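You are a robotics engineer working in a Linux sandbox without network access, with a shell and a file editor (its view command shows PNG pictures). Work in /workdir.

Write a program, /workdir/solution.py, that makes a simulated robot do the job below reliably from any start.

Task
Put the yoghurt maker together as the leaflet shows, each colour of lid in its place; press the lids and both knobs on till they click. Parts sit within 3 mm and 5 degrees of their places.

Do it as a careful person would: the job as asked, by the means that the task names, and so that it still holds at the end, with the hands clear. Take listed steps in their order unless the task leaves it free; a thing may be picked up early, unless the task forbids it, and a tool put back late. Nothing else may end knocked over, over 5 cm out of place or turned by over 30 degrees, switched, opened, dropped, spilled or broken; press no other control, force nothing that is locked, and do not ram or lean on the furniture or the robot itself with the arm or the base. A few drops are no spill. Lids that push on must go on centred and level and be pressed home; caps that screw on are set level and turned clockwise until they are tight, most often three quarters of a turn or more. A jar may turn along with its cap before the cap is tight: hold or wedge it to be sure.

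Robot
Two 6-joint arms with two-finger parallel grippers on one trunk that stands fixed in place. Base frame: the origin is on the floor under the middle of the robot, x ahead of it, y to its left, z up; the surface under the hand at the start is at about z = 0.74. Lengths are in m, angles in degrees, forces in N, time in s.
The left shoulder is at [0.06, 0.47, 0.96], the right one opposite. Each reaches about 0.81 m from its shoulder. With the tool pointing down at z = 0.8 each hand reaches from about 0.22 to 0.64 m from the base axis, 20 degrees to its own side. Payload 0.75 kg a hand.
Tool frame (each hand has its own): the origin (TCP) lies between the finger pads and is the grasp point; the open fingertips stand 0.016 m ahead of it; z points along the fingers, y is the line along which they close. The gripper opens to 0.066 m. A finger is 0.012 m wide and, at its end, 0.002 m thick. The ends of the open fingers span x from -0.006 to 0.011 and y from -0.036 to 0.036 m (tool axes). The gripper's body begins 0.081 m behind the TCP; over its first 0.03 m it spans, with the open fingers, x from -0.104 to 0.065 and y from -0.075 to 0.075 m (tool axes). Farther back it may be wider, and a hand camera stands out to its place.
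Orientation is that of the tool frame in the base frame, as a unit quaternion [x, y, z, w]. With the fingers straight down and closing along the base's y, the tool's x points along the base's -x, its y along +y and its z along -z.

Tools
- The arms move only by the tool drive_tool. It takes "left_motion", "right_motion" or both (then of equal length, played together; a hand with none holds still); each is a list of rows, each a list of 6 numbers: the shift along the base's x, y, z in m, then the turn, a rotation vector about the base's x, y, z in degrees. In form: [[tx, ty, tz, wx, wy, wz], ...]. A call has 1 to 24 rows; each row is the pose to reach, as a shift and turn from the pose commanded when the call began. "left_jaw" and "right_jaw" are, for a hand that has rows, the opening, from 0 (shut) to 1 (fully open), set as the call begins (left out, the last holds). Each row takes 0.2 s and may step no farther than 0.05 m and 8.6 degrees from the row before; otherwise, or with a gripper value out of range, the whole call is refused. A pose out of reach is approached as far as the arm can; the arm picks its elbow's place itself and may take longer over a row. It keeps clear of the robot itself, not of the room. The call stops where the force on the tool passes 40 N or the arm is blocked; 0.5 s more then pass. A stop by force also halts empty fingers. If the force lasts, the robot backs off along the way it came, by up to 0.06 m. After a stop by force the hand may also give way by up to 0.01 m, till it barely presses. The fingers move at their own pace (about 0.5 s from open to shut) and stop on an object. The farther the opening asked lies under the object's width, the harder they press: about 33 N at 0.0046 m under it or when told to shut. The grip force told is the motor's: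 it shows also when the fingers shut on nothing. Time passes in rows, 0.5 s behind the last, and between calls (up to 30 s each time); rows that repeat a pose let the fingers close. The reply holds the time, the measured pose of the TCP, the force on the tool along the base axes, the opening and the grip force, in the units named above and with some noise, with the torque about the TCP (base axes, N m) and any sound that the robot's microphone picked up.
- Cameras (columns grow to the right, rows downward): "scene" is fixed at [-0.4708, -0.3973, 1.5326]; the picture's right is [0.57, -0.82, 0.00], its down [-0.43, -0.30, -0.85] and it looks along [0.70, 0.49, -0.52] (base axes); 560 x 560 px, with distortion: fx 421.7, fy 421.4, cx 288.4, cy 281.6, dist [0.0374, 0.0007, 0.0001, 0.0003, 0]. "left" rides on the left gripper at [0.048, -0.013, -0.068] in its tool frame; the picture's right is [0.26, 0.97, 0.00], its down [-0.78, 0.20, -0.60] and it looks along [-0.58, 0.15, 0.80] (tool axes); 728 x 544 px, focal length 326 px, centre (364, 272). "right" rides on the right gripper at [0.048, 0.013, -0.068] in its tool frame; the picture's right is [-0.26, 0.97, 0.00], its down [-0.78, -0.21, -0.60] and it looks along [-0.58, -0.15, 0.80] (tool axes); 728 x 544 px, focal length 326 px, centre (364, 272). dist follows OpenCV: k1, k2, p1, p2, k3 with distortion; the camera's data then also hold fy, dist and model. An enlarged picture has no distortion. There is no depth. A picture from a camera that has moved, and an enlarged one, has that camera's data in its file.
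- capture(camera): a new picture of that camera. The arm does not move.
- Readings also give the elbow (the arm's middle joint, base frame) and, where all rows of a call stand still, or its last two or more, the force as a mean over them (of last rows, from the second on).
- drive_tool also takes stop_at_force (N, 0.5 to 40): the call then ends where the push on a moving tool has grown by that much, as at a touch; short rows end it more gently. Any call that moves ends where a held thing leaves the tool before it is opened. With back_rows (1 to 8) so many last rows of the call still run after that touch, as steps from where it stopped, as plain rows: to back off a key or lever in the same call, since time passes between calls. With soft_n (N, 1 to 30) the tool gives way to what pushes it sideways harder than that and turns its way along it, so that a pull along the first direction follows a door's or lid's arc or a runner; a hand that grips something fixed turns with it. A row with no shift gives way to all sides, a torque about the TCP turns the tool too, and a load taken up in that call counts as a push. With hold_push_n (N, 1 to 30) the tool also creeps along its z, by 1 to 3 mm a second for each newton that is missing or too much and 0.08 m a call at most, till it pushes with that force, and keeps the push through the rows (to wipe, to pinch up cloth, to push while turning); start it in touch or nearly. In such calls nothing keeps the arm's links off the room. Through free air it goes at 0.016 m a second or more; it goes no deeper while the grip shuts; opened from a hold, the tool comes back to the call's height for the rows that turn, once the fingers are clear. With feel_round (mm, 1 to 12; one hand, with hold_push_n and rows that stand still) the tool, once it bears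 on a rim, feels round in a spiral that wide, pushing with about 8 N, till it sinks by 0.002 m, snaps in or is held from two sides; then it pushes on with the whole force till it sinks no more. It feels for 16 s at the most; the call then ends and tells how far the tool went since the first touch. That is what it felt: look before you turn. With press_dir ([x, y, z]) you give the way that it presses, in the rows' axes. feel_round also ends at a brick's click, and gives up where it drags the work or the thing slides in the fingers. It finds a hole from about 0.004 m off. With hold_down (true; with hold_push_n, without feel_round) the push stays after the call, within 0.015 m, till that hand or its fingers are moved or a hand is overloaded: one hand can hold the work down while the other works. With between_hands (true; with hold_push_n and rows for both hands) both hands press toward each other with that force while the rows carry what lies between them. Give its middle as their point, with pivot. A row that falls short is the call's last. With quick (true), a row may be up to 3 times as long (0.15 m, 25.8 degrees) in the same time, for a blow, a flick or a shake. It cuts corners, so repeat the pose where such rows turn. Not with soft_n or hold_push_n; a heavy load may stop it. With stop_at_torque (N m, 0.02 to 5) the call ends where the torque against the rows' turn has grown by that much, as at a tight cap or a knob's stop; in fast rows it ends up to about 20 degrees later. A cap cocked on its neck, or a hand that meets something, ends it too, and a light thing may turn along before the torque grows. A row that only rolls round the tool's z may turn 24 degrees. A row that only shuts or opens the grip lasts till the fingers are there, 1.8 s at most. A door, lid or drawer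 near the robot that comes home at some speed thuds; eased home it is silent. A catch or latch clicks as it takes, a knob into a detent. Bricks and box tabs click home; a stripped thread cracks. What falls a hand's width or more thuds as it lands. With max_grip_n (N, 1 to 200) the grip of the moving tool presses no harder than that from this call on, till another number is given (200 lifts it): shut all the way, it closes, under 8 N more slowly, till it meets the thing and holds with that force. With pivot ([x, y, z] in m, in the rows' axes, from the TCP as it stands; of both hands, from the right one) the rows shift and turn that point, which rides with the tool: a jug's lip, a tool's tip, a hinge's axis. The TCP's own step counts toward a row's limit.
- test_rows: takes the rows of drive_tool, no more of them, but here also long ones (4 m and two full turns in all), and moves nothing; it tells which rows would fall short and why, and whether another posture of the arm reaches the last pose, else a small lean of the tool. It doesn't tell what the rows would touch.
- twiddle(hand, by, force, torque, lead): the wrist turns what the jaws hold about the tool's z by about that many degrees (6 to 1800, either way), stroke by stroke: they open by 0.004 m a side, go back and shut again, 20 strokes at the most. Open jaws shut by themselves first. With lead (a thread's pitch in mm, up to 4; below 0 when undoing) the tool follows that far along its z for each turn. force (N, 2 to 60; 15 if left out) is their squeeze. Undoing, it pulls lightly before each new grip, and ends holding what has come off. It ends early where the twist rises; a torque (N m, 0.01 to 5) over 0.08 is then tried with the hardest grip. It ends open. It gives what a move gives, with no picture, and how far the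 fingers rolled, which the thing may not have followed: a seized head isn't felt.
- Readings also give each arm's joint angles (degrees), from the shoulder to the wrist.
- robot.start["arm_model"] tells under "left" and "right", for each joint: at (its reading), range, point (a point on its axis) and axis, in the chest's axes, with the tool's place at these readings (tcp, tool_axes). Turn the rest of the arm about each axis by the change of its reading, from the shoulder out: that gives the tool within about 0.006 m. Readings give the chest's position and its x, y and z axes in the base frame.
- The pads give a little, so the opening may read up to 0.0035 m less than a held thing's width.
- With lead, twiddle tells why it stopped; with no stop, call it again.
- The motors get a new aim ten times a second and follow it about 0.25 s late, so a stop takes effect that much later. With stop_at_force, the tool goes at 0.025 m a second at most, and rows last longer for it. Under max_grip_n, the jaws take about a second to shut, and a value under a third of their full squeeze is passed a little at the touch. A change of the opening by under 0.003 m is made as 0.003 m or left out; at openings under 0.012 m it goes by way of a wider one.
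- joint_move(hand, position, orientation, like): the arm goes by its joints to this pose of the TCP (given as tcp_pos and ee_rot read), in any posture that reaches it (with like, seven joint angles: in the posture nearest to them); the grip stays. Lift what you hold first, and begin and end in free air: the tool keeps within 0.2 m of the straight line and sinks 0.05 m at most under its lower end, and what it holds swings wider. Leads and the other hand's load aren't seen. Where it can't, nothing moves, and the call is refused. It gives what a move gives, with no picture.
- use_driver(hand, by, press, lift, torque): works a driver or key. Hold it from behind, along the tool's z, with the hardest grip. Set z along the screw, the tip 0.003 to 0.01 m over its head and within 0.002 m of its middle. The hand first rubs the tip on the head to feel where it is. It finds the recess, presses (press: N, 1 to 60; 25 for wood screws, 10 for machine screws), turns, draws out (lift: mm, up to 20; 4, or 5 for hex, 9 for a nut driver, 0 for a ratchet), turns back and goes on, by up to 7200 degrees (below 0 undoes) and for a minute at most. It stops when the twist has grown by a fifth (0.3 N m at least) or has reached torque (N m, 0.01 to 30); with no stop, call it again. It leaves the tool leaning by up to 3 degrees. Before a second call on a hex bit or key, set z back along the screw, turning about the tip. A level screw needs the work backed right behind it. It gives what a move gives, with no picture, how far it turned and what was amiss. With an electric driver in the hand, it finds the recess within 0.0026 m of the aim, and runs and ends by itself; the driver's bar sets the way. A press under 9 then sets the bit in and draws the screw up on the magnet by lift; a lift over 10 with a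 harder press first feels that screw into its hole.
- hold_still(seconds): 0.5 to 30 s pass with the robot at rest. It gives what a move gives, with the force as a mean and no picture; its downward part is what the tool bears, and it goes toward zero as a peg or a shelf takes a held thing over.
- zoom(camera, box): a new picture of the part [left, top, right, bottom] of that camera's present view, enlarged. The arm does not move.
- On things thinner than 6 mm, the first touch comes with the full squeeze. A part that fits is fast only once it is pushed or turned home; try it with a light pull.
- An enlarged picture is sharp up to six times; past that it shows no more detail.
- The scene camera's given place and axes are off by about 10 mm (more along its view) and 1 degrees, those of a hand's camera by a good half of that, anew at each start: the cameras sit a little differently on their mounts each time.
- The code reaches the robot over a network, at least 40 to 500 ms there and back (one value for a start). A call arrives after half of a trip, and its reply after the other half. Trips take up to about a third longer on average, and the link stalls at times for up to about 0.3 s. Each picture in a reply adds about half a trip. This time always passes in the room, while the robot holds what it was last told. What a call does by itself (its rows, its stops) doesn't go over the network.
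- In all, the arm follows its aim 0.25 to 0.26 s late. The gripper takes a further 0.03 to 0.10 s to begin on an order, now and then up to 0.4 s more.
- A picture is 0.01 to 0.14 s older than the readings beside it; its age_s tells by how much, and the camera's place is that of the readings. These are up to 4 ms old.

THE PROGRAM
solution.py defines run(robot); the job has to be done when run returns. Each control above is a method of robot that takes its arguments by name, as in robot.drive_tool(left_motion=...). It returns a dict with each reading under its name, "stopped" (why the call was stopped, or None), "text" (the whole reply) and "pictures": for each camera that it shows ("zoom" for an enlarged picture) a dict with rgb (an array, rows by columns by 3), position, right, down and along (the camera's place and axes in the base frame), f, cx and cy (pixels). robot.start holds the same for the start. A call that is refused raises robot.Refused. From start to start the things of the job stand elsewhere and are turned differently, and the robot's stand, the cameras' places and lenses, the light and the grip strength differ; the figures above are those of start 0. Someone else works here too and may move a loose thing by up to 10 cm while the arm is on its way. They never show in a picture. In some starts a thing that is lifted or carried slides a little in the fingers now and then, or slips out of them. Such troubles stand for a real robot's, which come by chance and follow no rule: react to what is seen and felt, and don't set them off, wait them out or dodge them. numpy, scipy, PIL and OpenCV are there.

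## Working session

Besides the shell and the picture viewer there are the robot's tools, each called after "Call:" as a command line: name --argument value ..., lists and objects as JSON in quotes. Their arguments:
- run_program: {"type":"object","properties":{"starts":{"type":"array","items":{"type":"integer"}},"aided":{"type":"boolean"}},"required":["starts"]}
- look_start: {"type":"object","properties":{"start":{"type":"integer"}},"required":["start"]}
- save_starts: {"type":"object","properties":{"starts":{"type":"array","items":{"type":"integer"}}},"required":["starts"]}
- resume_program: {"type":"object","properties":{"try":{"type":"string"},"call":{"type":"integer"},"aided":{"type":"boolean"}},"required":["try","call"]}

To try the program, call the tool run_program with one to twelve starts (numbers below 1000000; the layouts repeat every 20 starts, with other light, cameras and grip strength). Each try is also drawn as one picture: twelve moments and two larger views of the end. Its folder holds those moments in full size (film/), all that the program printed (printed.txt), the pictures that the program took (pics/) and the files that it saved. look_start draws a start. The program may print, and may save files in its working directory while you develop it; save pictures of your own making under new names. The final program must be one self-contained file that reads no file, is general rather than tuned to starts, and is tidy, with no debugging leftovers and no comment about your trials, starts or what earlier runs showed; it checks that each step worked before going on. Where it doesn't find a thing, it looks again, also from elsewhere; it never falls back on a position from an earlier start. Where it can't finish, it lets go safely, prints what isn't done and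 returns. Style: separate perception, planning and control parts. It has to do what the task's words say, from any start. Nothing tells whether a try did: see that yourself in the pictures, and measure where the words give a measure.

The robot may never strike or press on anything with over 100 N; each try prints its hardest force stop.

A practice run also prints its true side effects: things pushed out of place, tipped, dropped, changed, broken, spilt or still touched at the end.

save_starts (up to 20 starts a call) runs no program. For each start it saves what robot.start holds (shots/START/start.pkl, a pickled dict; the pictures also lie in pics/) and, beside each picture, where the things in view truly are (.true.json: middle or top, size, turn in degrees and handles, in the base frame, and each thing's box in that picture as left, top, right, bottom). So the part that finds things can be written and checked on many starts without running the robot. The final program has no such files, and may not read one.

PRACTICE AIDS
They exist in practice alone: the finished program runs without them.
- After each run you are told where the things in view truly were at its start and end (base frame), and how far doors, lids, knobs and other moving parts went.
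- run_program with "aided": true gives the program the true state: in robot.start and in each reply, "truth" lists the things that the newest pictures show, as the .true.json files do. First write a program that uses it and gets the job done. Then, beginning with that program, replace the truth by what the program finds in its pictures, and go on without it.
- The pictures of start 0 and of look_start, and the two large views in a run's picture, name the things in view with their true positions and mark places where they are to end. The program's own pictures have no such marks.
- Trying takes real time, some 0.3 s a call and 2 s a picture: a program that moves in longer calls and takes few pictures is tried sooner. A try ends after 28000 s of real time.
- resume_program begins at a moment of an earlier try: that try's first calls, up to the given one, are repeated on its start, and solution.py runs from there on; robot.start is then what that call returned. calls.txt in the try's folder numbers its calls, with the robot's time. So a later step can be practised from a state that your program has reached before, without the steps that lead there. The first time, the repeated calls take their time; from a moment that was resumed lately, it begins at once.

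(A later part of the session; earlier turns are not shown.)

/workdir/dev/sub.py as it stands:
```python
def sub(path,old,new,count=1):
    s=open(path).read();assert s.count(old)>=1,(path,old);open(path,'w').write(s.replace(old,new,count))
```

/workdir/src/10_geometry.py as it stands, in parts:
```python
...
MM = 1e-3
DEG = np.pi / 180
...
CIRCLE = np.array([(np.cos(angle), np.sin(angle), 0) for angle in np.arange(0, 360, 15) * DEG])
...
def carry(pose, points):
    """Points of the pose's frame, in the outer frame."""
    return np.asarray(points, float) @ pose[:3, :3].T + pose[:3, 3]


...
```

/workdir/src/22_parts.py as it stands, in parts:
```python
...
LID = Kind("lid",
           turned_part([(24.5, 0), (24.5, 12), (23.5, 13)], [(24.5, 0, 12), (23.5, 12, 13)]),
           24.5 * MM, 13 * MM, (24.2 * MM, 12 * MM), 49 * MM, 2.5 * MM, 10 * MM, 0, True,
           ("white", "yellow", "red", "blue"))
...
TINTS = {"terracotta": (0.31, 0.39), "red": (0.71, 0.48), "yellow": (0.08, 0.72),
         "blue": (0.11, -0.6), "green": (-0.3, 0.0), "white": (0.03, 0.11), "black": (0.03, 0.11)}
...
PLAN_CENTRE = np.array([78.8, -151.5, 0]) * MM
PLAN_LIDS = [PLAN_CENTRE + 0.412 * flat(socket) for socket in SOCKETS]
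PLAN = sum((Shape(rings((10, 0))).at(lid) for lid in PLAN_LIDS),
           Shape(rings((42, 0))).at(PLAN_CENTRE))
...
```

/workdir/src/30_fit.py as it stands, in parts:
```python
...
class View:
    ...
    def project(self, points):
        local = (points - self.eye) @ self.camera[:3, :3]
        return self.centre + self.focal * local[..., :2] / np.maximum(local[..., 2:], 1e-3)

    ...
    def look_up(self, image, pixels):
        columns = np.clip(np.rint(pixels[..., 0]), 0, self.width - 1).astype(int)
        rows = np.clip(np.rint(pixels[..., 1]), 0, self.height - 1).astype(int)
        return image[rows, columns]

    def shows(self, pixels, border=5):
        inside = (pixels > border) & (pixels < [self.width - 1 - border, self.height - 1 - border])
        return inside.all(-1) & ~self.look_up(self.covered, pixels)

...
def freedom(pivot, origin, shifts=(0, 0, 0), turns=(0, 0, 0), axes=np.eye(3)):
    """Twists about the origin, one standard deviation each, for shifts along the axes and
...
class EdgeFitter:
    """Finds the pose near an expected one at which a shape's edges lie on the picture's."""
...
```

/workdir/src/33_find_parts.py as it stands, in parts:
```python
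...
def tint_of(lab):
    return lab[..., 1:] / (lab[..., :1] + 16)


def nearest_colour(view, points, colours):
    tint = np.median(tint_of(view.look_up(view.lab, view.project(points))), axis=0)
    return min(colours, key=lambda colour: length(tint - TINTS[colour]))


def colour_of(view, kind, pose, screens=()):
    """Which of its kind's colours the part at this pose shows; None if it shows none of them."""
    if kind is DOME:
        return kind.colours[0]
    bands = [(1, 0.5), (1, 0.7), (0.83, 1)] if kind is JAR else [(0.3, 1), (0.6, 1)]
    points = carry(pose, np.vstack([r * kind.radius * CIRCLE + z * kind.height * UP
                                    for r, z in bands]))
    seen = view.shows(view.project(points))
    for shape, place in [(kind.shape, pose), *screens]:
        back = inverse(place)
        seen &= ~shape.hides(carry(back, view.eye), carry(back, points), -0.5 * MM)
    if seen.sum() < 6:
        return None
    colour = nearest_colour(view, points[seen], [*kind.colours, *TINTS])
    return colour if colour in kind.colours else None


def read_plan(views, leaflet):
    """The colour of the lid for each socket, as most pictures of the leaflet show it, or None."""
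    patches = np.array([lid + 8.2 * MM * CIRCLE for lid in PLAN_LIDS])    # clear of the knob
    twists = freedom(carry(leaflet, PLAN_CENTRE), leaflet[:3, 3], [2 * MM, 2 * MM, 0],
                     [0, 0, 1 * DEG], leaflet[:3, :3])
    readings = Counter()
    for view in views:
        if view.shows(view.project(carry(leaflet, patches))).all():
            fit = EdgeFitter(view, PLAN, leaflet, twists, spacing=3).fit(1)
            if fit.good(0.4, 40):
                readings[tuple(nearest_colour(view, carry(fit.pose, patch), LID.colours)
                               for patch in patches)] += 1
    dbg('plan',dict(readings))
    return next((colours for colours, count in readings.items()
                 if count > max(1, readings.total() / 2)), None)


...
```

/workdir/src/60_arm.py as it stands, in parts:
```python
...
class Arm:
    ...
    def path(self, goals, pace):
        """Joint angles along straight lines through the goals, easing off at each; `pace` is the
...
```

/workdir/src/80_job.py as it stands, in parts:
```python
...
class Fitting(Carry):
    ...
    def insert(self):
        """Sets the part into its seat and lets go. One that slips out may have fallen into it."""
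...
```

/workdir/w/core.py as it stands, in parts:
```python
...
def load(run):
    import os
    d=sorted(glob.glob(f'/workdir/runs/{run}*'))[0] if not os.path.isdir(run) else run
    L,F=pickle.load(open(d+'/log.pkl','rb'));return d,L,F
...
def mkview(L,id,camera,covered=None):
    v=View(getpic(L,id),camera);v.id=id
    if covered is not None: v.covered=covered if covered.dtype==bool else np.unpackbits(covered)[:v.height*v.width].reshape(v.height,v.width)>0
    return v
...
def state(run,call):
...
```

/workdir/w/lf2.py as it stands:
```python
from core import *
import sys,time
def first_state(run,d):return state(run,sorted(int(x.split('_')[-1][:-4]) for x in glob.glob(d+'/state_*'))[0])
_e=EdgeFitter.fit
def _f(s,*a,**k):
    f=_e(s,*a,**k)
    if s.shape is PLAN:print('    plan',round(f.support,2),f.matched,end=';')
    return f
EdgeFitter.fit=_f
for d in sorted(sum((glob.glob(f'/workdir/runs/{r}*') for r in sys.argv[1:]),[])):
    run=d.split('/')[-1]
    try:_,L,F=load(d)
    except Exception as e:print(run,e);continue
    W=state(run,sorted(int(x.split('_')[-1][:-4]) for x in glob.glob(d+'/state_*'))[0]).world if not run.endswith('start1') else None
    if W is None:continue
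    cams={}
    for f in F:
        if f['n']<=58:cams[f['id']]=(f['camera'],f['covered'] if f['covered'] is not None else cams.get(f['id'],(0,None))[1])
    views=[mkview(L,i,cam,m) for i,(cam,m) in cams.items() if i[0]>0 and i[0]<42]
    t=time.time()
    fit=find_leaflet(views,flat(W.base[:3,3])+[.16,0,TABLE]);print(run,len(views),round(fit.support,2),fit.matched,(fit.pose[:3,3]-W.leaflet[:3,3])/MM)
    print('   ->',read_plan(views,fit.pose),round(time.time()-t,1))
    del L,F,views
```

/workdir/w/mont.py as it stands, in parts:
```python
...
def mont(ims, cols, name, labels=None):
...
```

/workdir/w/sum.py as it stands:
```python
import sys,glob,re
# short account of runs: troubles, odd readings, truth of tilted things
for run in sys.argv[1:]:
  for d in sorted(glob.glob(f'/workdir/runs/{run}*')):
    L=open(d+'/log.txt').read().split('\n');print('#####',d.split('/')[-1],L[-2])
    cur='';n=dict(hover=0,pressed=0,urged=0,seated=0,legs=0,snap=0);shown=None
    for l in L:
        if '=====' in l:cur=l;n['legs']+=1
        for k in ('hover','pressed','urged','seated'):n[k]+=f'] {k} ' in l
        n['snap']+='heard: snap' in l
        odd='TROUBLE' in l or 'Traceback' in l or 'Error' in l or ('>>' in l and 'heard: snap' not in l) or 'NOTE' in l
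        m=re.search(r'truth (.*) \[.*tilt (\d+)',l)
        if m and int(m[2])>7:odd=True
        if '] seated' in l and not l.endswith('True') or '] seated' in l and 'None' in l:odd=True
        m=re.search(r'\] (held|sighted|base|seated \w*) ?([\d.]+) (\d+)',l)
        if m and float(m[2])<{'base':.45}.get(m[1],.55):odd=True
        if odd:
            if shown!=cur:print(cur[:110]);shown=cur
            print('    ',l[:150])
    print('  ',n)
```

```bash
cd /workdir && cat src/22_parts.py && cat > w/lf3.py <<'E'
from core import *
import sys,time
out=[]
for d in sorted(sum((glob.glob(f'/workdir/runs/{r}*') for r in sys.argv[1:]),[])):
    run=d.split('/')[-1]
    if run.endswith('start1'):continue
    _,L,F=load(d)
    W=state(run,sorted(int(x.split('_')[-1][:-4]) for x in glob.glob(d+'/state_*'))[0]).world
    cams={}
    for f in F:
        if f['n']<=58:cams[f['id']]=(f['camera'],f['covered'] if f['covered'] is not None else cams.get(f['id'],(0,None))[1])
    views=[mkview(L,i,cam,m) for i,(cam,m) in cams.items() if i[0]>0 and i[0]<42]
    leaflet=W.leaflet
    patches = np.array([lid + 8.2 * MM * CIRCLE for lid in PLAN_LIDS])
    twists = freedom(carry(leaflet, PLAN_CENTRE), leaflet[:3, 3], [2 * MM, 2 * MM, 0],[0, 0, 1 * DEG], leaflet[:3, :3])
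    k=0
    for view in views:
        if view.shows(view.project(carry(leaflet, patches))).all():
            fit = EdgeFitter(view, PLAN, leaflet, twists, spacing=3).fit(1);k+=1
            if k%4==1:
                T=np.array([np.median(tint_of(view.look_up(view.lab, view.project(carry(fit.pose,p)))), axis=0) for p in patches])
                print(run,view.id,' '.join(f'{a:5.2f},{b:5.2f} |' for a,b in T))
            if k==1 and len(out)<6:
                g=np.stack(np.meshgrid(np.linspace(.14,.01,390),np.linspace(-.09,-.21,360),indexing='ij'),-1)
                P=carry(fit.pose,np.dstack([g,0*g[...,0]]))
                out.append(cv2.remap(view.rgb,view.project(P).astype(np.float32),None,cv2.INTER_CUBIC))
    del L,F,views
mont(out,3,'w/a.png')
E
rm -f w/a.png; python3 w/lf3.py 016 017 018 2>&1 | cut -c1-330
```

```text
def rings(*edges):
    return [(0, 0, r, z, 0, 0) for r, z in edges]


def turned_part(edges, drums, bore=0):
    """A round part from its visible edges (r, z) and its drums (r, z0, z1), in mm."""
    return Shape(rings(*edges), [(0, 0, *drum) for drum in drums if drum[2] - drum[1] > 5],
                 [(0, 0, bore, *drum) for drum in drums])


@dataclass(frozen=True, eq=False)
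class Kind:
    """A sort of loose part."""

    name: str
    shape: Shape
    radius: float
    height: float
    rim: tuple              # r and z of the edge by which it is sought
    width: float            # between the fingers
    tips: float             # height over its foot down to which the fingertips reach
    lead: float             # how far it goes into or over what takes it
    play: float             # how far it may sit off the middle of its seat
    clicks: bool
    colours: tuple


JAR = Kind("jar",
           turned_part([(23, 0.5), (23, 52), (20.75, 60.5), (19.7, 62), (17.75, 62)],
                       [(23, 0, 52), (20.75, 52, 60.5), (19.7, 52, 62)], bore=17.75),
           23 * MM, 62 * MM, (18.7 * MM, 62 * MM), 46 * MM, 36 * MM, 12 * MM, 0.7 * MM, False,
           ("terracotta",))
LID = Kind("lid",
           turned_part([(24.5, 0), (24.5, 12), (23.5, 13)], [(24.5, 0, 12), (23.5, 12, 13)]),
           24.5 * MM, 13 * MM, (24.2 * MM, 12 * MM), 49 * MM, 2.5 * MM, 10 * MM, 0, True,
           ("white", "yellow", "red", "blue"))
TIMER_KNOB = Kind("timer knob",
                  turned_part([(13.9, 0), (13.9, 15.7), (12.35, 18)],
                              [(13.9, 0, 15.7), (12.35, 15.7, 18)]),
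                  14 * MM, 18 * MM, (13.3 * MM, 16.5 * MM), 27.5 * MM, 4 * MM, 9 * MM, 0, True,
                  ("black",))
DOME_KNOB = Kind("dome knob",
                 turned_part([(12, 0), (16, 14), (16, 23), (13, 26)],
                             [(12, 0, 14), (16, 14, 23), (13, 23, 26)]),
                 16 * MM, 26 * MM, (15.5 * MM, 23 * MM), 32 * MM, 11 * MM, 10 * MM, 0, True,
                 ("green",))

DOME_TOP = 59.5 * MM
STUD = turned_part([(12, 0), (4, 0), (3, 10)], [(4, 0, 9), (3, 9, 10)])
DOME = Kind("dome",
            Shape(rings((98.3, 0), (100.7, 54.5)), [(0, 0, 101, 0, 54)]) + STUD.at(DOME_TOP * UP),
            101 * MM, 69.5 * MM, (100.7 * MM, 54.5 * MM), 8 * MM, 61 * MM, 8 * MM, 2.5 * MM,
            False, ("clear",))

# Colours as a and b over L + 16 in Lab, which a brighter light leaves the same.
TINTS = {"terracotta": (0.31, 0.39), "red": (0.71, 0.48), "yellow": (0.08, 0.72),
         "blue": (0.11, -0.6), "green": (-0.3, 0.0), "white": (0.03, 0.11), "black": (0.03, 0.11)}

# The base. Its x axis points away from the control box, so that its y points to the left.
SOCKETS = [np.array([0, 0, 30 * MM])] + [65 * MM * level(angle * DEG) + 30 * MM * UP
                                         for angle in (30, 90, 150, 210, 270, 330)]
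JAR_SHOULDER = 52 * MM
SHAFT = np.array([-124, 0, 30]) * MM
DOME_SEAT = np.array([0, 0, 48]) * MM
BASE_RADIUS = 103 * MM
LIP = (94.7 * MM, 56 * MM)

SOCKET = Shape(rings=[(0, 0, 23.7, 0, -1, -1), (0, 0, 27, 0, 1, 1), (0, 0, 23.7, 10.2, 0, 0),
                      (0, 0, 25, 12, 0, 1), (0, 0, 27, 12, -1, 0)],
               solids=[(0, 0, 23.7, 27, -1, 10.2), (0, 0, 25, 27, 10, 12)])
BOWL = Shape(rings=[(0, 0, 93.85, 56, 1, 1), (0, 0, 95.5, 56, -1, 0), (0, 0, 103, 48, 0, 0)],
             solids=[(0, 0, 93.85, 95.5, 0, 56), (0, 0, 93.85, 103, 0, 48)])
CONTROL_BOX = (Shape(rings=[(-124, -28, 3, 30, 1, 1)])
               + turned_part([(3, 8), (2, 9)], [(3, 0, 8)]).at(SHAFT))
BOX_OUTLINE = Shape(lines=[(-147, -38, 27, -147, 38, 27), (-140, 44.5, 27, -98, 44.5, 27),
                           (-140, -44.5, 27, -98, -44.5, 27)])
EMPTY_BASE = sum((SOCKET.at(socket) for socket in SOCKETS), BOWL + CONTROL_BOX)

# The leaflet: x up along its slope, y to the left, z out of its face.
LEAFLET_SIZE = (305 * MM, 420 * MM)
LEAFLET_LEAN = turn([0, -60 * DEG, 0])
PANELS = Shape(lines=[(12, y, 0, 275, y, 0) for y in (-100.5, 0, 100.5)]
               + [(5, y, 0, 305, y, 0) for y in (-210, 210)]
               + [(x, -200, 0, x, 200, 0) for x in (5, 143.6, 274.8, 305)])

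# Its view from above, with the control box at the bottom: the lids in the order of SOCKETS.
PLAN_CENTRE = np.array([78.8, -151.5, 0]) * MM
PLAN_LIDS = [PLAN_CENTRE + 0.412 * flat(socket) for socket in SOCKETS]
PLAN = sum((Shape(rings((10, 0))).at(lid) for lid in PLAN_LIDS),
           Shape(rings((42, 0))).at(PLAN_CENTRE))
LEAFLET = PANELS + PLAN

TABLE = 0.74
TRAY = 0.746


# The hand, in the tool's frame. Each section of a finger gives z, the span in x, and the span
# in y, counted outward from the plane of the pad.
FINGER = np.array([(16, -1.2, 8.6, 0, 2.2), (-25, -16.2, 16.8, 4, 20.1), (-45, -23.6, 24, 6, 25),
                   (-56, -27, 34, 7, 26), (-78, -20, 24, 7, 26)]) * MM
HAND_BODY = np.array([(-25, 25, -75, 75, -111, -78), (42, 68, -25, 25, -100, -64),
                      (-104, -40, -28, 28, -140, -98)]) * MM
PINCH = np.array([3, 0, 10]) * MM
FULL_OPENING = 66 * MM


def finger_sections(opening):
    """Corners of the fingers: by finger, section and corner."""
    return np.array([[[(x, side * (opening / 2 + y), z) for x in (x0, x1) for y in (y0, y1)]
                      for z, x0, x1, y0, y1 in FINGER] for side in (-1, 1)])


def finger_outlines(opening):
    """The edges of the fingers that a hand's camera sees against the background."""
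    lines = []
    for tip, middle, back, *_ in finger_sections(opening):
        lines += [np.r_[tip[0], tip[2]], np.r_[tip[0], back[0]], np.r_[tip[3], middle[3]]]
    return Shape(lines=lines, scale=1)


def hand_points(opening):
    """Points spread over the hand's surface."""
    sections = finger_sections(opening)
    fingers = np.linspace(sections[:, :-1], sections[:, 1:], 5, endpoint=False)
    boxes = [np.stack(np.meshgrid(np.linspace(x0, x1, 3), np.linspace(y0, y1, 5), [z0, z1]), -1)
             for x0, x1, y0, y1, z0, z1 in HAND_BODY]
    return np.vstack([points.reshape(-1, 3) for points in [fingers] + boxes])


016_start0 (4, 'left')  0.01, 0.18 |  0.07, 0.58 |  0.55, 0.41 |  0.06, 0.57 | -0.01,-0.15 |  0.52, 0.40 | -0.02,-0.16 |
016_start0 (14, 'left')  0.01, 0.18 |  0.06, 0.57 |  0.54, 0.41 |  0.07, 0.59 | -0.02,-0.17 |  0.53, 0.41 | -0.02,-0.20 |
017_start10 (4, 'left') -0.03, 0.11 |  0.00, 0.54 |  0.48, 0.34 |  0.01, 0.53 | -0.02,-0.21 |  0.47, 0.34 | -0.02,-0.24 |
017_start10 (14, 'left') -0.02, 0.11 |  0.00, 0.53 |  0.48, 0.35 |  0.01, 0.53 | -0.02,-0.21 |  0.46, 0.34 | -0.02,-0.24 |
017_start2 (4, 'left')  0.01, 0.17 |  0.04, 0.57 |  0.52, 0.39 |  0.05, 0.57 | -0.02,-0.16 |  0.50, 0.37 | -0.02,-0.19 |
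017_start2 (12, 'left')  0.01, 0.18 |  0.05, 0.59 |  0.51, 0.38 |  0.05, 0.58 | -0.02,-0.19 |  0.50, 0.39 | -0.02,-0.21 |
017_start3 (4, 'left')  0.00, 0.15 |  0.04, 0.57 |  0.52, 0.38 |  0.05, 0.57 | -0.01,-0.20 |  0.51, 0.38 | -0.01,-0.22 |
017_start3 (14, 'left')  0.01, 0.16 |  0.04, 0.59 |  0.55, 0.39 |  0.05, 0.57 | -0.01,-0.22 |  0.53, 0.40 | -0.01,-0.24 |
017_start3 (41, 'right')  0.03, 0.18 |  0.08, 0.60 |  0.56, 0.42 |  0.08, 0.59 | -0.01,-0.21 |  0.55, 0.41 | -0.01,-0.22 |
017_start4 (4, 'left')  0.04, 0.20 |  0.09, 0.60 |  0.55, 0.43 |  0.10, 0.59 |  0.00,-0.12 |  0.53, 0.41 |  0.00,-0.16 |
017_start4 (12, 'left')  0.04, 0.20 |  0.09, 0.60 |  0.61, 0.46 |  0.10, 0.60 | -0.01,-0.17 |  0.58, 0.44 | -0.00,-0.20 |
017_start4 (41, 'right')  0.07, 0.21 |  0.14, 0.60 |  0.60, 0.45 |  0.15, 0.59 |  0.02,-0.14 |  0.61, 0.45 |  0.02,-0.17 |
018_start11 (4, 'left')  0.01, 0.18 |  0.04, 0.58 |  0.53, 0.41 |  0.04, 0.57 | -0.02,-0.15 |  0.51, 0.40 | -0.03,-0.17 |
018_start11 (14, 'left')  0.01, 0.18 |  0.04, 0.59 |  0.53, 0.41 |  0.05, 0.59 | -0.02,-0.15 |  0.52, 0.41 | -0.02,-0.19 |
018_start11 (29, 'right') -0.01, 0.18 |  0.01, 0.59 |  0.55, 0.40 |  0.02, 0.60 | -0.04,-0.20 |  0.55, 0.42 | -0.04,-0.24 |
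018_start12 (4, 'left')  0.02, 0.18 |  0.06, 0.57 |  0.53, 0.43 |  0.07, 0.57 | -0.01,-0.15 |  0.53, 0.41 | -0.00,-0.16 |
018_start12 (14, 'left')  0.02, 0.18 |  0.06, 0.59 |  0.56, 0.42 |  0.06, 0.58 | -0.01,-0.17 |  0.53, 0.41 | -0.01,-0.19 |
018_start5 (4, 'left') -0.02, 0.18 |  0.03, 0.56 |  0.51, 0.40 |  0.05, 0.54 | -0.04,-0.13 |  0.49, 0.40 | -0.04,-0.15 |
018_start5 (14, 'left') -0.01, 0.18 |  0.04, 0.56 |  0.50, 0.41 |  0.05, 0.58 | -0.04,-0.12 |  0.51, 0.41 | -0.03,-0.16 |
018_start6 (4, 'left')  0.02, 0.21 |  0.07, 0.59 |  0.55, 0.44 |  0.08, 0.58 | -0.01,-0.11 |  0.53, 0.42 | -0.01,-0.13 |
018_start6 (14, 'left')  0.02, 0.20 |  0.07, 0.60 |  0.55, 0.44 |  0.08, 0.59 | -0.01,-0.12 |  0.53, 0.42 | -0.02,-0.17 |
018_start7 (4, 'left')  0.02, 0.17 |  0.06, 0.58 |  0.55, 0.39 |  0.07, 0.57 | -0.00,-0.19 |  0.53, 0.39 | -0.00,-0.21 |
018_start7 (18, 'left')  0.01, 0.16 |  0.06, 0.55 |  0.54, 0.39 |  0.06, 0.56 | -0.01,-0.21 |  0.53, 0.38 | -0.01,-0.21 |
018_start8 (4, 'left')  0.02, 0.16 |  0.06, 0.58 |  0.55, 0.39 |  0.07, 0.54 |  0.00,-0.18 |  0.52, 0.38 | -0.00,-0.21 |
018_start8 (14, 'left')  0.02, 0.17 |  0.06, 0.58 |  0.54, 0.40 |  0.07, 0.58 | -0.00,-0.22 |  0.55, 0.40 | -0.00,-0.22 |
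018_start8 (41, 'right')  0.04, 0.17 |  0.08, 0.59 |  0.60, 0.43 |  0.09, 0.59 |  0.00,-0.23 |  0.58, 0.42 |  0.00,-0.24 |
018_start9 (4, 'left')  0.01, 0.18 |  0.07, 0.59 |  0.53, 0.42 |  0.08, 0.59 | -0.01,-0.12 |  0.52, 0.41 | -0.01,-0.14 |
018_start9 (14, 'left')  0.02, 0.19 |  0.06, 0.59 |  0.55, 0.43 |  0.08, 0.58 | -0.02,-0.14 |  0.54, 0.42 | -0.02,-0.17 |
018_start9 (29, 'right')  0.04, 0.21 |  0.09, 0.62 |  0.59, 0.46 |  0.10, 0.63 | -0.01,-0.17 |  0.58, 0.45 | -0.01,-0.18 |
```

View /workdir/w/a.png

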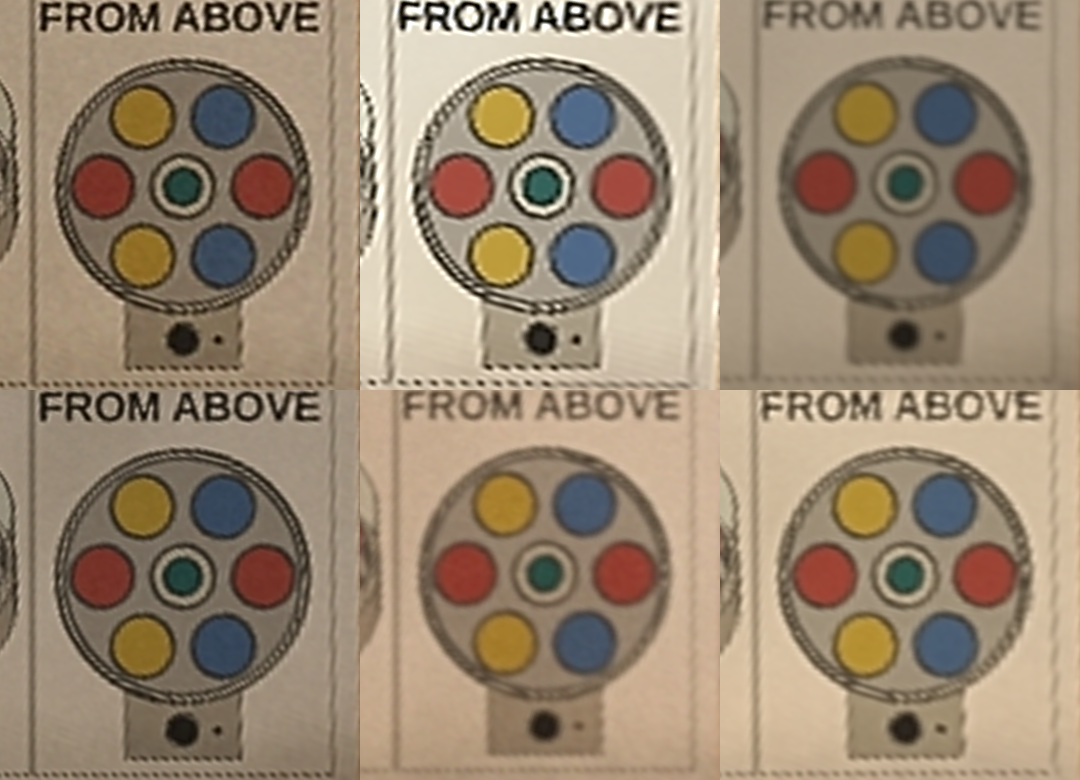

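```bash
cd /workdir && cat > /tmp/e.py <<'E'
import sys;sys.path.insert(0,'dev')
from sub import sub
f='src/33_find_parts.py'
sub(f,'''def nearest_colour(view, points, colours):
    tint = np.median(tint_of(view.look_up(view.lab, view.project(points))), axis=0)
    return min(''','''def tint_at(view, points):
    return np.median(tint_of(view.look_up(view.lab, view.project(points))), axis=0)


def nearest_colour(tint, colours):
    return min(''')
sub(f,'nearest_colour(view, points[seen], [*kind.colours, *TINTS])','nearest_colour(tint_at(view, points[seen]), [*kind.colours, *TINTS])')
sub(f,'''                readings[tuple(nearest_colour(view, carry(fit.pose, patch), LID.colours)
                               for patch in patches)] += 1
''','''                paper = tint_at(view, carry(fit.pose, PLAN_CENTRE + 45 * MM * CIRCLE))
                inks = [tint_at(view, carry(fit.pose, patch)) - paper for patch in patches]
                readings[tuple(nearest_colour(TINTS["white"] + ink / PRINT_STRENGTH, LID.colours)
                               for ink in inks)] += 1
''')
sub('src/22_parts.py','''"black": (0.03, 0.11)}
''','''"black": (0.03, 0.11)}
PRINT_STRENGTH = 0.6    # the leaflet's colours are this much paler than the parts'
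''')
E
python3 /tmp/e.py && python3 w/lf2.py 016 017 018 2>&1 | grep -o "plan {.*" ; dev/build.sh
```

```text
plan {('white', 'yellow', 'red', 'yellow', 'blue', 'red', 'blue'): 8}
plan {('white', 'yellow', 'red', 'yellow', 'blue', 'red', 'blue'): 7}
plan {('white', 'yellow', 'red', 'yellow', 'blue', 'red', 'blue'): 8}
plan {('white', 'yellow', 'red', 'yellow', 'blue', 'red', 'blue'): 9}
plan {('white', 'yellow', 'red', 'yellow', 'blue', 'red', 'blue'): 9}
plan {('white', 'yellow', 'red', 'yellow', 'blue', 'red', 'blue'): 10}
plan {('white', 'yellow', 'red', 'yellow', 'blue', 'red', 'blue'): 7}
plan {('white', 'yellow', 'red', 'yellow', 'blue', 'red', 'blue'): 8}
plan {('white', 'yellow', 'red', 'yellow', 'blue', 'red', 'blue'): 8}
plan {('white', 'yellow', 'red', 'yellow', 'blue', 'red', 'blue'): 8}
plan {('white', 'yellow', 'red', 'yellow', 'blue', 'red', 'blue'): 9}
plan {('white', 'yellow', 'red', 'yellow', 'blue', 'red', 'blue'): 10}
2154 solution.py
```

Call:
run_program --starts '[13,15,16,17,18,19,14]' --aided true

```text
start 13: the program ran to its end; ended at 2819 s after 1575 calls; force stops 0; side effects: none; picture: runs/019_start13/film.png
truly, at the start (base frame, m): yoghurt maker middle [0.451, 0.032, 0.768], turned -95.0 degrees; stoneware jar middle [0.54, -0.29, 0.777], turned 180.0 degrees; stoneware jar middle [0.54, -0.36, 0.777], turned 180.0 degrees; stoneware jar middle [0.47, -0.29, 0.777], turned 180.0 degrees; stoneware jar middle [0.47, -0.36, 0.777], turned 180.0 degrees; stoneware jar middle [0.54, -0.22, 0.777], turned 180.0 degrees; stoneware jar middle [0.47, -0.22, 0.777], turned 180.0 degrees; stoneware jar middle [0.639, -0.254, 0.771], turned -19.0 degrees; yoghurt maker dome middle [0.463, 0.324, 0.775], turned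 -80.0 degrees; jar lid middle [0.4, -0.29, 0.752], turned 180.0 degrees; jar lid middle [0.33, -0.22, 0.752], turned 180.0 degrees; jar lid middle [0.4, -0.36, 0.752], turned 180.0 degrees; jar lid middle [0.33, -0.29, 0.752], turned 180.0 degrees; jar lid middle [0.4, -0.15, 0.752], turned 180.0 degrees; jar lid middle [0.4, -0.22, 0.752], turned 180.0 degrees; jar lid middle [0.33, -0.36, 0.752], turned 180.0 degrees
truly, at the end (base frame, m): yoghurt maker middle [0.451, 0.031, 0.768], turned -95.0 degrees; stoneware jar middle [0.531, 0.058, 0.801], turned -118.0 degrees; stoneware jar middle [0.473, 0.03, 0.801], turned -167.0 degrees; stoneware jar middle [0.479, 0.093, 0.801], turned -132.0 degrees; stoneware jar middle [0.467, -0.035, 0.801], turned -155.0 degrees; stoneware jar middle [0.241, -0.043, 0.763], turned -96.0 degrees; stoneware jar middle [0.414, 0.001, 0.801], turned 141.0 degrees; stoneware jar middle [0.527, -0.007, 0.801], turned 5.0 degrees; yoghurt maker dome middle [0.463, 0.324, 0.775], turned -80.0 degrees; jar lid middle [0.4, -0.29, 0.752], turned 180.0 degrees; jar lid middle [0.33, -0.22, 0.752], turned 180.0 degrees; jar lid middle [0.4, -0.36, 0.752], turned 180.0 degrees; jar lid middle [0.33, -0.29, 0.752], turned 180.0 degrees; jar lid middle [0.4, -0.15, 0.752], turned 180.0 degrees; jar lid middle [0.4, -0.22, 0.752], turned 180.0 degrees; jar lid middle [0.33, -0.36, 0.752], turned 180.0 degrees
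Looking again: the jar has slipped from the fingers.
Looking again: the jar has slipped from the fingers.
Looking again: the jar has turned in the fingers.
Looking again: no way was found to fit the jar 4.
Looking again: no way was found to fit the jar 4.
Looking again: no way was found to fit the jar 4.
Looking again: no way was found to fit the jar 4.
Looking again: no way was found to fit the jar 4.
Looking again: no way was found to fit the jar 4.
Looking again: no way was found to fit the jar 4.
Looking again: no way was found to fit the jar 4.
Looking again: no way was found to fit the jar 4.
Looking again: no way was found to fit the jar 4.
Looking again: no way was found to fit the jar 4.
Looking again: no way was found to fit the jar 4.
Looking again: no way was found to fit the jar 4.
Looking again: the jar has gone from its place.
Looking again: no way was found to fit the jar 4.
Looking again: no way was found to fit the jar 4.
Looking again: no way was found to fit the jar 4.
Stopped: no way was found to fit the jar 4. Not fitted: jar 4, lid of jar 1, lid of jar 2, lid of jar 3, lid of jar 4, lid of jar 5, lid of jar 6, lid of jar 7, dome, dome knob.

start 15: the program ran to its end; ended at 1635 s after 781 calls; force stops 0; side effects: none; picture: runs/019_start15/film.png
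truly, at the start (base frame, m): yoghurt maker middle [0.405, 0.019, 0.768], turned -89.0 degrees; stoneware jar middle [0.49, -0.29, 0.777], turned -180.0 degrees; stoneware jar middle [0.49, -0.36, 0.777], turned -180.0 degrees; stoneware jar middle [0.42, -0.29, 0.777], turned -180.0 degrees; stoneware jar middle [0.42, -0.36, 0.777], turned -180.0 degrees; stoneware jar middle [0.49, -0.22, 0.777], turned -180.0 degrees; stoneware jar middle [0.42, -0.22, 0.777], turned -180.0 degrees; stoneware jar middle [0.635, -0.364, 0.771], turned -179.0 degrees; yoghurt maker dome middle [0.362, 0.251, 0.775], turned 86.0 degrees; jar lid middle [0.35, -0.29, 0.752], turned -180.0 degrees; jar lid middle [0.28, -0.22, 0.752], turned 180.0 degrees; jar lid middle [0.35, -0.36, 0.752], turned -180.0 degrees; jar lid middle [0.28, -0.29, 0.752], turned 180.0 degrees; jar lid middle [0.35, -0.15, 0.752], turned -180.0 degrees; jar lid middle [0.35, -0.22, 0.752], turned -180.0 degrees; jar lid middle [0.28, -0.36, 0.752], turned -180.0 degrees
truly, at the end (base frame, m): yoghurt maker middle [0.405, 0.014, 0.768], turned -87.0 degrees; stoneware jar middle [0.369, 0.045, 0.801], turned -137.0 degrees; stoneware jar middle [0.423, 0.079, 0.801], turned -115.0 degrees; stoneware jar middle [0.427, 0.015, 0.801], turned 168.0 degrees; stoneware jar middle [0.481, 0.051, 0.801], turned -118.0 degrees; stoneware jar middle [0.372, -0.02, 0.801], turned 161.0 degrees; stoneware jar middle [0.43, -0.05, 0.801], turned -162.0 degrees; stoneware jar middle [0.485, -0.015, 0.801], turned -142.0 degrees; yoghurt maker dome middle [0.426, 0.016, 0.823], turned 72.0 degrees; jar lid middle [0.427, 0.015, 0.828], turned -171.0 degrees; jar lid middle [0.423, 0.079, 0.828], turned 122.0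 degrees; jar lid middle [0.485, -0.015, 0.828], turned 161.0 degrees; jar lid middle [0.369, 0.045, 0.828], turned -174.0 degrees; jar lid middle [0.43, -0.05, 0.828], turned -175.0 degrees; jar lid middle [0.481, 0.051, 0.828], turned 154.0 degrees; jar lid middle [0.372, -0.02, 0.828], turned -162.0 degrees
Looking again: the jar has gone from its place.
Looking again: the jar has gone from its place.
Looking again: the jar has gone from its place.
Looking again: the jar has gone from its place.
The yoghurt maker is put together.

start 16: the program ran to its end; ended at 1082 s after 624 calls; force stops 0; side effects: none; picture: runs/019_start16/film.png
truly, at the start (base frame, m): yoghurt maker middle [0.448, 0.035, 0.768], turned -90.0 degrees; stoneware jar middle [0.54, -0.29, 0.777], turned 180.0 degrees; stoneware jar middle [0.54, -0.36, 0.777], turned 180.0 degrees; stoneware jar middle [0.47, -0.29, 0.777], turned 180.0 degrees; stoneware jar middle [0.47, -0.36, 0.777], turned 180.0 degrees; stoneware jar middle [0.54, -0.22, 0.777], turned 180.0 degrees; stoneware jar middle [0.47, -0.22, 0.777], turned 180.0 degrees; stoneware jar middle [0.672, -0.41, 0.771], turned -67.0 degrees; yoghurt maker dome middle [0.446, 0.286, 0.775], turned -68.0 degrees; jar lid middle [0.4, -0.29, 0.752], turned 180.0 degrees; jar lid middle [0.33, -0.22, 0.752], turned 180.0 degrees; jar lid middle [0.4, -0.36, 0.752], turned 180.0 degrees; jar lid middle [0.33, -0.29, 0.752], turned 180.0 degrees; jar lid middle [0.4, -0.15, 0.752], turned 180.0 degrees; jar lid middle [0.4, -0.22, 0.752], turned 180.0 degrees; jar lid middle [0.33, -0.36, 0.752], turned 180.0 degrees
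truly, at the end (base frame, m): yoghurt maker middle [0.447, 0.034, 0.768], turned -89.0 degrees; stoneware jar middle [0.467, 0.1, 0.801], turned -130.0 degrees; stoneware jar middle [0.412, 0.066, 0.801], turned -136.0 degrees; stoneware jar middle [0.469, 0.035, 0.801], turned -152.0 degrees; stoneware jar middle [0.47, -0.031, 0.801], turned -157.0 degrees; stoneware jar middle [0.413, 0.002, 0.801], turned 169.0 degrees; stoneware jar middle [0.524, 0.069, 0.801], turned -145.0 degrees; stoneware jar middle [0.526, 0.003, 0.801], turned -26.0 degrees; yoghurt maker dome middle [0.47, 0.035, 0.823], turned -90.0 degrees; jar lid middle [0.469, 0.035, 0.828], turned -139.0 degrees; jar lid middle [0.467, 0.1, 0.828], turned -141.0 degrees; jar lid middle [0.526, 0.003, 0.828], turned 172.0 degrees; jar lid middle [0.412, 0.066, 0.828], turned -132.0 degrees; jar lid middle [0.47, -0.031, 0.828], turned 173.0 degrees; jar lid middle [0.524, 0.069, 0.828], turned -121.0 degrees; jar lid middle [0.413, 0.002, 0.828], turned -154.0 degrees
Looking again: the jar has turned in the fingers.
The yoghurt maker is put together.

start 17: the program ran to its end; ended at 1297 s after 704 calls; force stops 1, the hardest at 40 N; side effects: none; picture: runs/019_start17/film.png
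truly, at the start (base frame, m): yoghurt maker middle [0.443, 0.172, 0.768], turned -89.0 degrees; stoneware jar middle [0.54, -0.14, 0.777], turned 180.0 degrees; stoneware jar middle [0.54, -0.21, 0.777], turned 180.0 degrees; stoneware jar middle [0.47, -0.14, 0.777], turned 180.0 degrees; stoneware jar middle [0.47, -0.21, 0.777], turned 180.0 degrees; stoneware jar middle [0.54, -0.07, 0.777], turned 180.0 degrees; stoneware jar middle [0.47, -0.07, 0.777], turned 180.0 degrees; stoneware jar middle [0.54, 0.0, 0.777], turned 180.0 degrees; yoghurt maker dome middle [0.462, 0.434, 0.775], turned -83.0 degrees; jar lid middle [0.4, -0.14, 0.752], turned 180.0 degrees; jar lid middle [0.33, -0.07, 0.752], turned 180.0 degrees; jar lid middle [0.4, -0.21, 0.752], turned 180.0 degrees; jar lid middle [0.33, -0.14, 0.752], turned 180.0 degrees; jar lid middle [0.4, 0.0, 0.752], turned 180.0 degrees; jar lid middle [0.4, -0.07, 0.752], turned 180.0 degrees; jar lid middle [0.33, -0.21, 0.752], turned 180.0 degrees
truly, at the end (base frame, m): yoghurt maker middle [0.443, 0.172, 0.768], turned -89.0 degrees; stoneware jar middle [0.409, 0.139, 0.801], turned -114.0 degrees; stoneware jar middle [0.465, 0.173, 0.801], turned -126.0 degrees; stoneware jar middle [0.466, 0.108, 0.801], turned -119.0 degrees; stoneware jar middle [0.52, 0.207, 0.801], turned -135.0 degrees; stoneware jar middle [0.463, 0.238, 0.801], turned -142.0 degrees; stoneware jar middle [0.521, 0.142, 0.801], turned -138.0 degrees; stoneware jar middle [0.409, 0.203, 0.801], turned -148.0 degrees; yoghurt maker dome middle [0.465, 0.172, 0.823], turned -113.0 degrees; jar lid middle [0.465, 0.173, 0.828], turned -139.0 degrees; jar lid middle [0.463, 0.238, 0.828], turned -147.0 degrees; jar lid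 middle [0.409, 0.139, 0.828], turned -132.0 degrees; jar lid middle [0.409, 0.203, 0.828], turned -149.0 degrees; jar lid middle [0.466, 0.108, 0.828], turned -156.0 degrees; jar lid middle [0.52, 0.207, 0.828], turned -148.0 degrees; jar lid middle [0.521, 0.142, 0.828], turned -137.0 degrees
Looking again: the lid has gone from its place.
Looking again: something keeps the fingers from the lid.
The yoghurt maker is put together.

start 18: the program ran to its end; ended at 866 s after 492 calls; force stops 0; side effects: none; picture: runs/019_start18/film.png
truly, at the start (base frame, m): yoghurt maker middle [0.47, 0.024, 0.768], turned -92.0 degrees; stoneware jar middle [0.54, -0.29, 0.777], turned 180.0 degrees; stoneware jar middle [0.54, -0.36, 0.777], turned 180.0 degrees; stoneware jar middle [0.47, -0.29, 0.777], turned 180.0 degrees; stoneware jar middle [0.47, -0.36, 0.777], turned 180.0 degrees; stoneware jar middle [0.54, -0.22, 0.777], turned 180.0 degrees; stoneware jar middle [0.47, -0.22, 0.777], turned 180.0 degrees; stoneware jar middle [0.696, -0.34, 0.771], turned -46.0 degrees; yoghurt maker dome middle [0.452, 0.272, 0.775], turned 15.0 degrees; jar lid middle [0.4, -0.29, 0.752], turned 180.0 degrees; jar lid middle [0.33, -0.22, 0.752], turned 180.0 degrees; jar lid middle [0.4, -0.36, 0.752], turned 180.0 degrees; jar lid middle [0.33, -0.29, 0.752], turned 180.0 degrees; jar lid middle [0.4, -0.15, 0.752], turned 180.0 degrees; jar lid middle [0.4, -0.22, 0.752], turned 180.0 degrees; jar lid middle [0.33, -0.36, 0.752], turned 180.0 degrees
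truly, at the end (base frame, m): yoghurt maker middle [0.47, 0.023, 0.768], turned -91.0 degrees; stoneware jar middle [0.489, -0.042, 0.801], turned -168.0 degrees; stoneware jar middle [0.492, 0.023, 0.801], turned -161.0 degrees; stoneware jar middle [0.494, 0.088, 0.801], turned -142.0 degrees; stoneware jar middle [0.437, 0.056, 0.801], turned -115.0 degrees; stoneware jar middle [0.435, -0.009, 0.801], turned 179.0 degrees; stoneware jar middle [0.549, 0.054, 0.801], turned -142.0 degrees; stoneware jar middle [0.547, -0.011, 0.801], turned -11.0 degrees; yoghurt maker dome middle [0.492, 0.024, 0.823], turned -4.0 degrees; jar lid middle [0.492, 0.023, 0.828], turned -132.0 degrees; jar lid middle [0.494, 0.088, 0.828], turned -132.0 degrees; jar lid middle [0.435, -0.009, 0.828], turned -159.0 degrees; jar lid middle [0.437, 0.056, 0.828], turned -124.0 degrees; jar lid middle [0.489, -0.042, 0.828], turned -179.0 degrees; jar lid middle [0.549, 0.054, 0.828], turned -141.0 degrees; jar lid middle [0.547, -0.011, 0.828], turned 131.0 degrees
The yoghurt maker is put together.

start 19: the program ran to its end; ended at 844 s after 516 calls; force stops 0; side effects: none; picture: runs/019_start19/film.png
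truly, at the start (base frame, m): yoghurt maker middle [0.429, 0.049, 0.768], turned -89.0 degrees; stoneware jar middle [0.54, -0.29, 0.777], turned 180.0 degrees; stoneware jar middle [0.54, -0.36, 0.777], turned 180.0 degrees; stoneware jar middle [0.47, -0.29, 0.777], turned 180.0 degrees; stoneware jar middle [0.47, -0.36, 0.777], turned 180.0 degrees; stoneware jar middle [0.54, -0.22, 0.777], turned 180.0 degrees; stoneware jar middle [0.47, -0.22, 0.777], turned 180.0 degrees; stoneware jar middle [0.61, -0.342, 0.771], turned -174.0 degrees; yoghurt maker dome middle [0.459, 0.339, 0.775], turned 104.0 degrees; jar lid middle [0.4, -0.29, 0.752], turned 180.0 degrees; jar lid middle [0.33, -0.22, 0.752], turned 180.0 degrees; jar lid middle [0.4, -0.36, 0.752], turned 180.0 degrees; jar lid middle [0.33, -0.29, 0.752], turned 180.0 degrees; jar lid middle [0.4, -0.15, 0.752], turned 180.0 degrees; jar lid middle [0.4, -0.22, 0.752], turned 180.0 degrees; jar lid middle [0.33, -0.36, 0.752], turned 180.0 degrees
truly, at the end (base frame, m): yoghurt maker middle [0.429, 0.049, 0.768], turned -89.0 degrees; stoneware jar middle [0.451, 0.05, 0.801], turned -147.0 degrees; stoneware jar middle [0.507, 0.017, 0.801], turned -156.0 degrees; stoneware jar middle [0.449, 0.115, 0.801], turned -135.0 degrees; stoneware jar middle [0.394, 0.082, 0.801], turned -137.0 degrees; stoneware jar middle [0.395, 0.016, 0.801], turned -177.0 degrees; stoneware jar middle [0.506, 0.083, 0.801], turned -143.0 degrees; stoneware jar middle [0.452, -0.016, 0.801], turned -139.0 degrees; yoghurt maker dome middle [0.451, 0.051, 0.823], turned 75.0 degrees; jar lid middle [0.451, 0.05, 0.828], turned -111.0 degrees; jar lid middle [0.449, 0.115, 0.828], turned -140.0 degrees; jar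 lid middle [0.395, 0.016, 0.828], turned -153.0 degrees; jar lid middle [0.394, 0.082, 0.828], turned -126.0 degrees; jar lid middle [0.452, -0.016, 0.828], turned 173.0 degrees; jar lid middle [0.506, 0.083, 0.828], turned -132.0 degrees; jar lid middle [0.507, 0.017, 0.828], turned -135.0 degrees
The yoghurt maker is put together.

start 14: the program ran to its end; ended at 1219 s after 696 calls; force stops 0; side effects: none; picture: runs/019_start14/film.png
truly, at the start (base frame, m): yoghurt maker middle [0.5, 0.123, 0.768], turned -87.0 degrees; stoneware jar middle [0.59, -0.19, 0.777], turned -180.0 degrees; stoneware jar middle [0.59, -0.26, 0.777], turned -180.0 degrees; stoneware jar middle [0.52, -0.19, 0.777], turned -180.0 degrees; stoneware jar middle [0.52, -0.26, 0.777], turned -180.0 degrees; stoneware jar middle [0.59, -0.12, 0.777], turned -180.0 degrees; stoneware jar middle [0.52, -0.12, 0.777], turned -180.0 degrees; stoneware jar middle [0.59, -0.05, 0.777], turned -180.0 degrees; yoghurt maker dome middle [0.503, 0.384, 0.775], turned -98.0 degrees; jar lid middle [0.45, -0.19, 0.752], turned -180.0 degrees; jar lid middle [0.38, -0.12, 0.752], turned 180.0 degrees; jar lid middle [0.45, -0.26, 0.752], turned -180.0 degrees; jar lid middle [0.38, -0.19, 0.752], turned 180.0 degrees; jar lid middle [0.45, -0.05, 0.752], turned -180.0 degrees; jar lid middle [0.45, -0.12, 0.752], turned -180.0 degrees; jar lid middle [0.38, -0.26, 0.752], turned 180.0 degrees
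truly, at the end (base frame, m): yoghurt maker middle [0.5, 0.123, 0.768], turned -87.0 degrees; stoneware jar middle [0.467, 0.089, 0.801], turned -123.0 degrees; stoneware jar middle [0.521, 0.125, 0.801], turned -111.0 degrees; stoneware jar middle [0.525, 0.06, 0.801], turned -141.0 degrees; stoneware jar middle [0.576, 0.16, 0.801], turned -132.0 degrees; stoneware jar middle [0.518, 0.19, 0.801], turned -139.0 degrees; stoneware jar middle [0.581, 0.095, 0.801], turned -137.0 degrees; stoneware jar middle [0.463, 0.154, 0.801], turned -129.0 degrees; yoghurt maker dome middle [0.522, 0.125, 0.823], turned -123.0 degrees; jar lid middle [0.521, 0.125, 0.828], turned -124.0 degrees; jar lid middle [0.518, 0.19, 0.828], turned -143.0 degrees; jar lid middle [0.467, 0.089, 0.828], turned -111.0 degrees; jar lid middle [0.463, 0.154, 0.828], turned -142.0 degrees; jar lid middle [0.525, 0.06, 0.828], turned -168.0 degrees; jar lid middle [0.576, 0.16, 0.828], turned -143.0 degrees; jar lid middle [0.581, 0.095, 0.828], turned -139.0 degrees
Looking again: the jar has gone from its place.
The yoghurt maker is put together.
```

```bash
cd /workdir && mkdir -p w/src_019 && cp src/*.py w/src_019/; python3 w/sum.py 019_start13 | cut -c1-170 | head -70
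```

```text
##### 019_start13 [1575 2818.9] real 3177.52 cpu 731.10 MB 827
[ 107  180.7] ===== jar 2 terracotta right tilt 0.00 from [ 462.31 -220.17  746.18] spot [ 0.31 -0.05  0.74]
     [ 113  193.1]    >> drive_tool ['heard: thud', 'stopped in row 6 (right hand): the held thing left the tool; the commanded pose is now the measured on
     [ 114  194.2] TROUBLE the jar has slipped from the fingers
[ 156  263.2] ===== jar 2 terracotta left tilt 16.00 from [303.96 -49.69 740.  ] spot None
     [ 165  281.2]       truth stoneware jar [246. -39. 763.] tilt 90 yaw -97.00
     [ 165  281.2]    >> drive_tool ['stopped in row 6 (left hand): the held thing left the tool; the commanded pose is now the measured one']
     [ 166  282.2] TROUBLE the jar has slipped from the fingers
[ 231  388.6] ===== jar 2 terracotta right tilt 0.00 from [ 531.78 -290.55  746.15] spot [ 0.3  -0.05  0.74]
     [ 248  436.6]       truth stoneware jar [242. -43. 763.] tilt 90 yaw -96.00
[ 248  436.6] ===== jar 2 terracotta left tilt 16.00 from [303.18 -49.63 739.79] spot None
     [ 275  479.1]       truth stoneware jar [527.  61. 880.] tilt 8 yaw -129.00
     [ 276  480.7]       truth stoneware jar [465.  80. 887.] tilt 9 yaw -125.00
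     [ 287  491.1]       truth stoneware jar [527.  61. 808.] tilt 10 yaw -119.00
     [ 294  502.5]       truth stoneware jar [531.  56. 880.] tilt 9 yaw -119.00
     [ 304  518.7] TROUBLE the jar has turned in the fingers
[ 483  809.4] ===== jar 3 terracotta left tilt 4.00 from [301.98 -48.53 739.81] spot None
     [ 506  844.0] TROUBLE no way was found to fit the jar 4
     [ 571  949.9] TROUBLE no way was found to fit the jar 4
     [ 636 1070.8] TROUBLE no way was found to fit the jar 4
     [ 701 1191.7] TROUBLE no way was found to fit the jar 4
     [ 766 1315.3] TROUBLE no way was found to fit the jar 4
     [ 831 1439.0] TROUBLE no way was found to fit the jar 4
     [ 896 1559.1] TROUBLE no way was found to fit the jar 4
     [ 961 1677.2] TROUBLE no way was found to fit the jar 4
     [1026 1796.7] TROUBLE no way was found to fit the jar 4
     [1091 1917.3] TROUBLE no way was found to fit the jar 4
     [1156 2037.6] TROUBLE no way was found to fit the jar 4
     [1221 2157.6] TROUBLE no way was found to fit the jar 4
     [1286 2278.0] TROUBLE no way was found to fit the jar 4
[1309 2324.8] ===== jar 4 terracotta right tilt 0.00 from [ 310.99 -237.43  743.51] spot [ 0.3  -0.05  0.74]
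     [1311 2333.6] sighted 0.26 75 [ -0.45   7.79 -11.41] 732.10 None
     [1313 2335.5] TROUBLE the jar has gone from its place
     [1378 2439.7] TROUBLE no way was found to fit the jar 4
     [1443 2560.9] TROUBLE no way was found to fit the jar 4
     [1508 2680.3] TROUBLE no way was found to fit the jar 4
     [1573 2800.1] TROUBLE no way was found to fit the jar 4
   {'hover': 10, 'pressed': 11, 'urged': 2, 'seated': 7, 'legs': 14, 'snap': 1}
```

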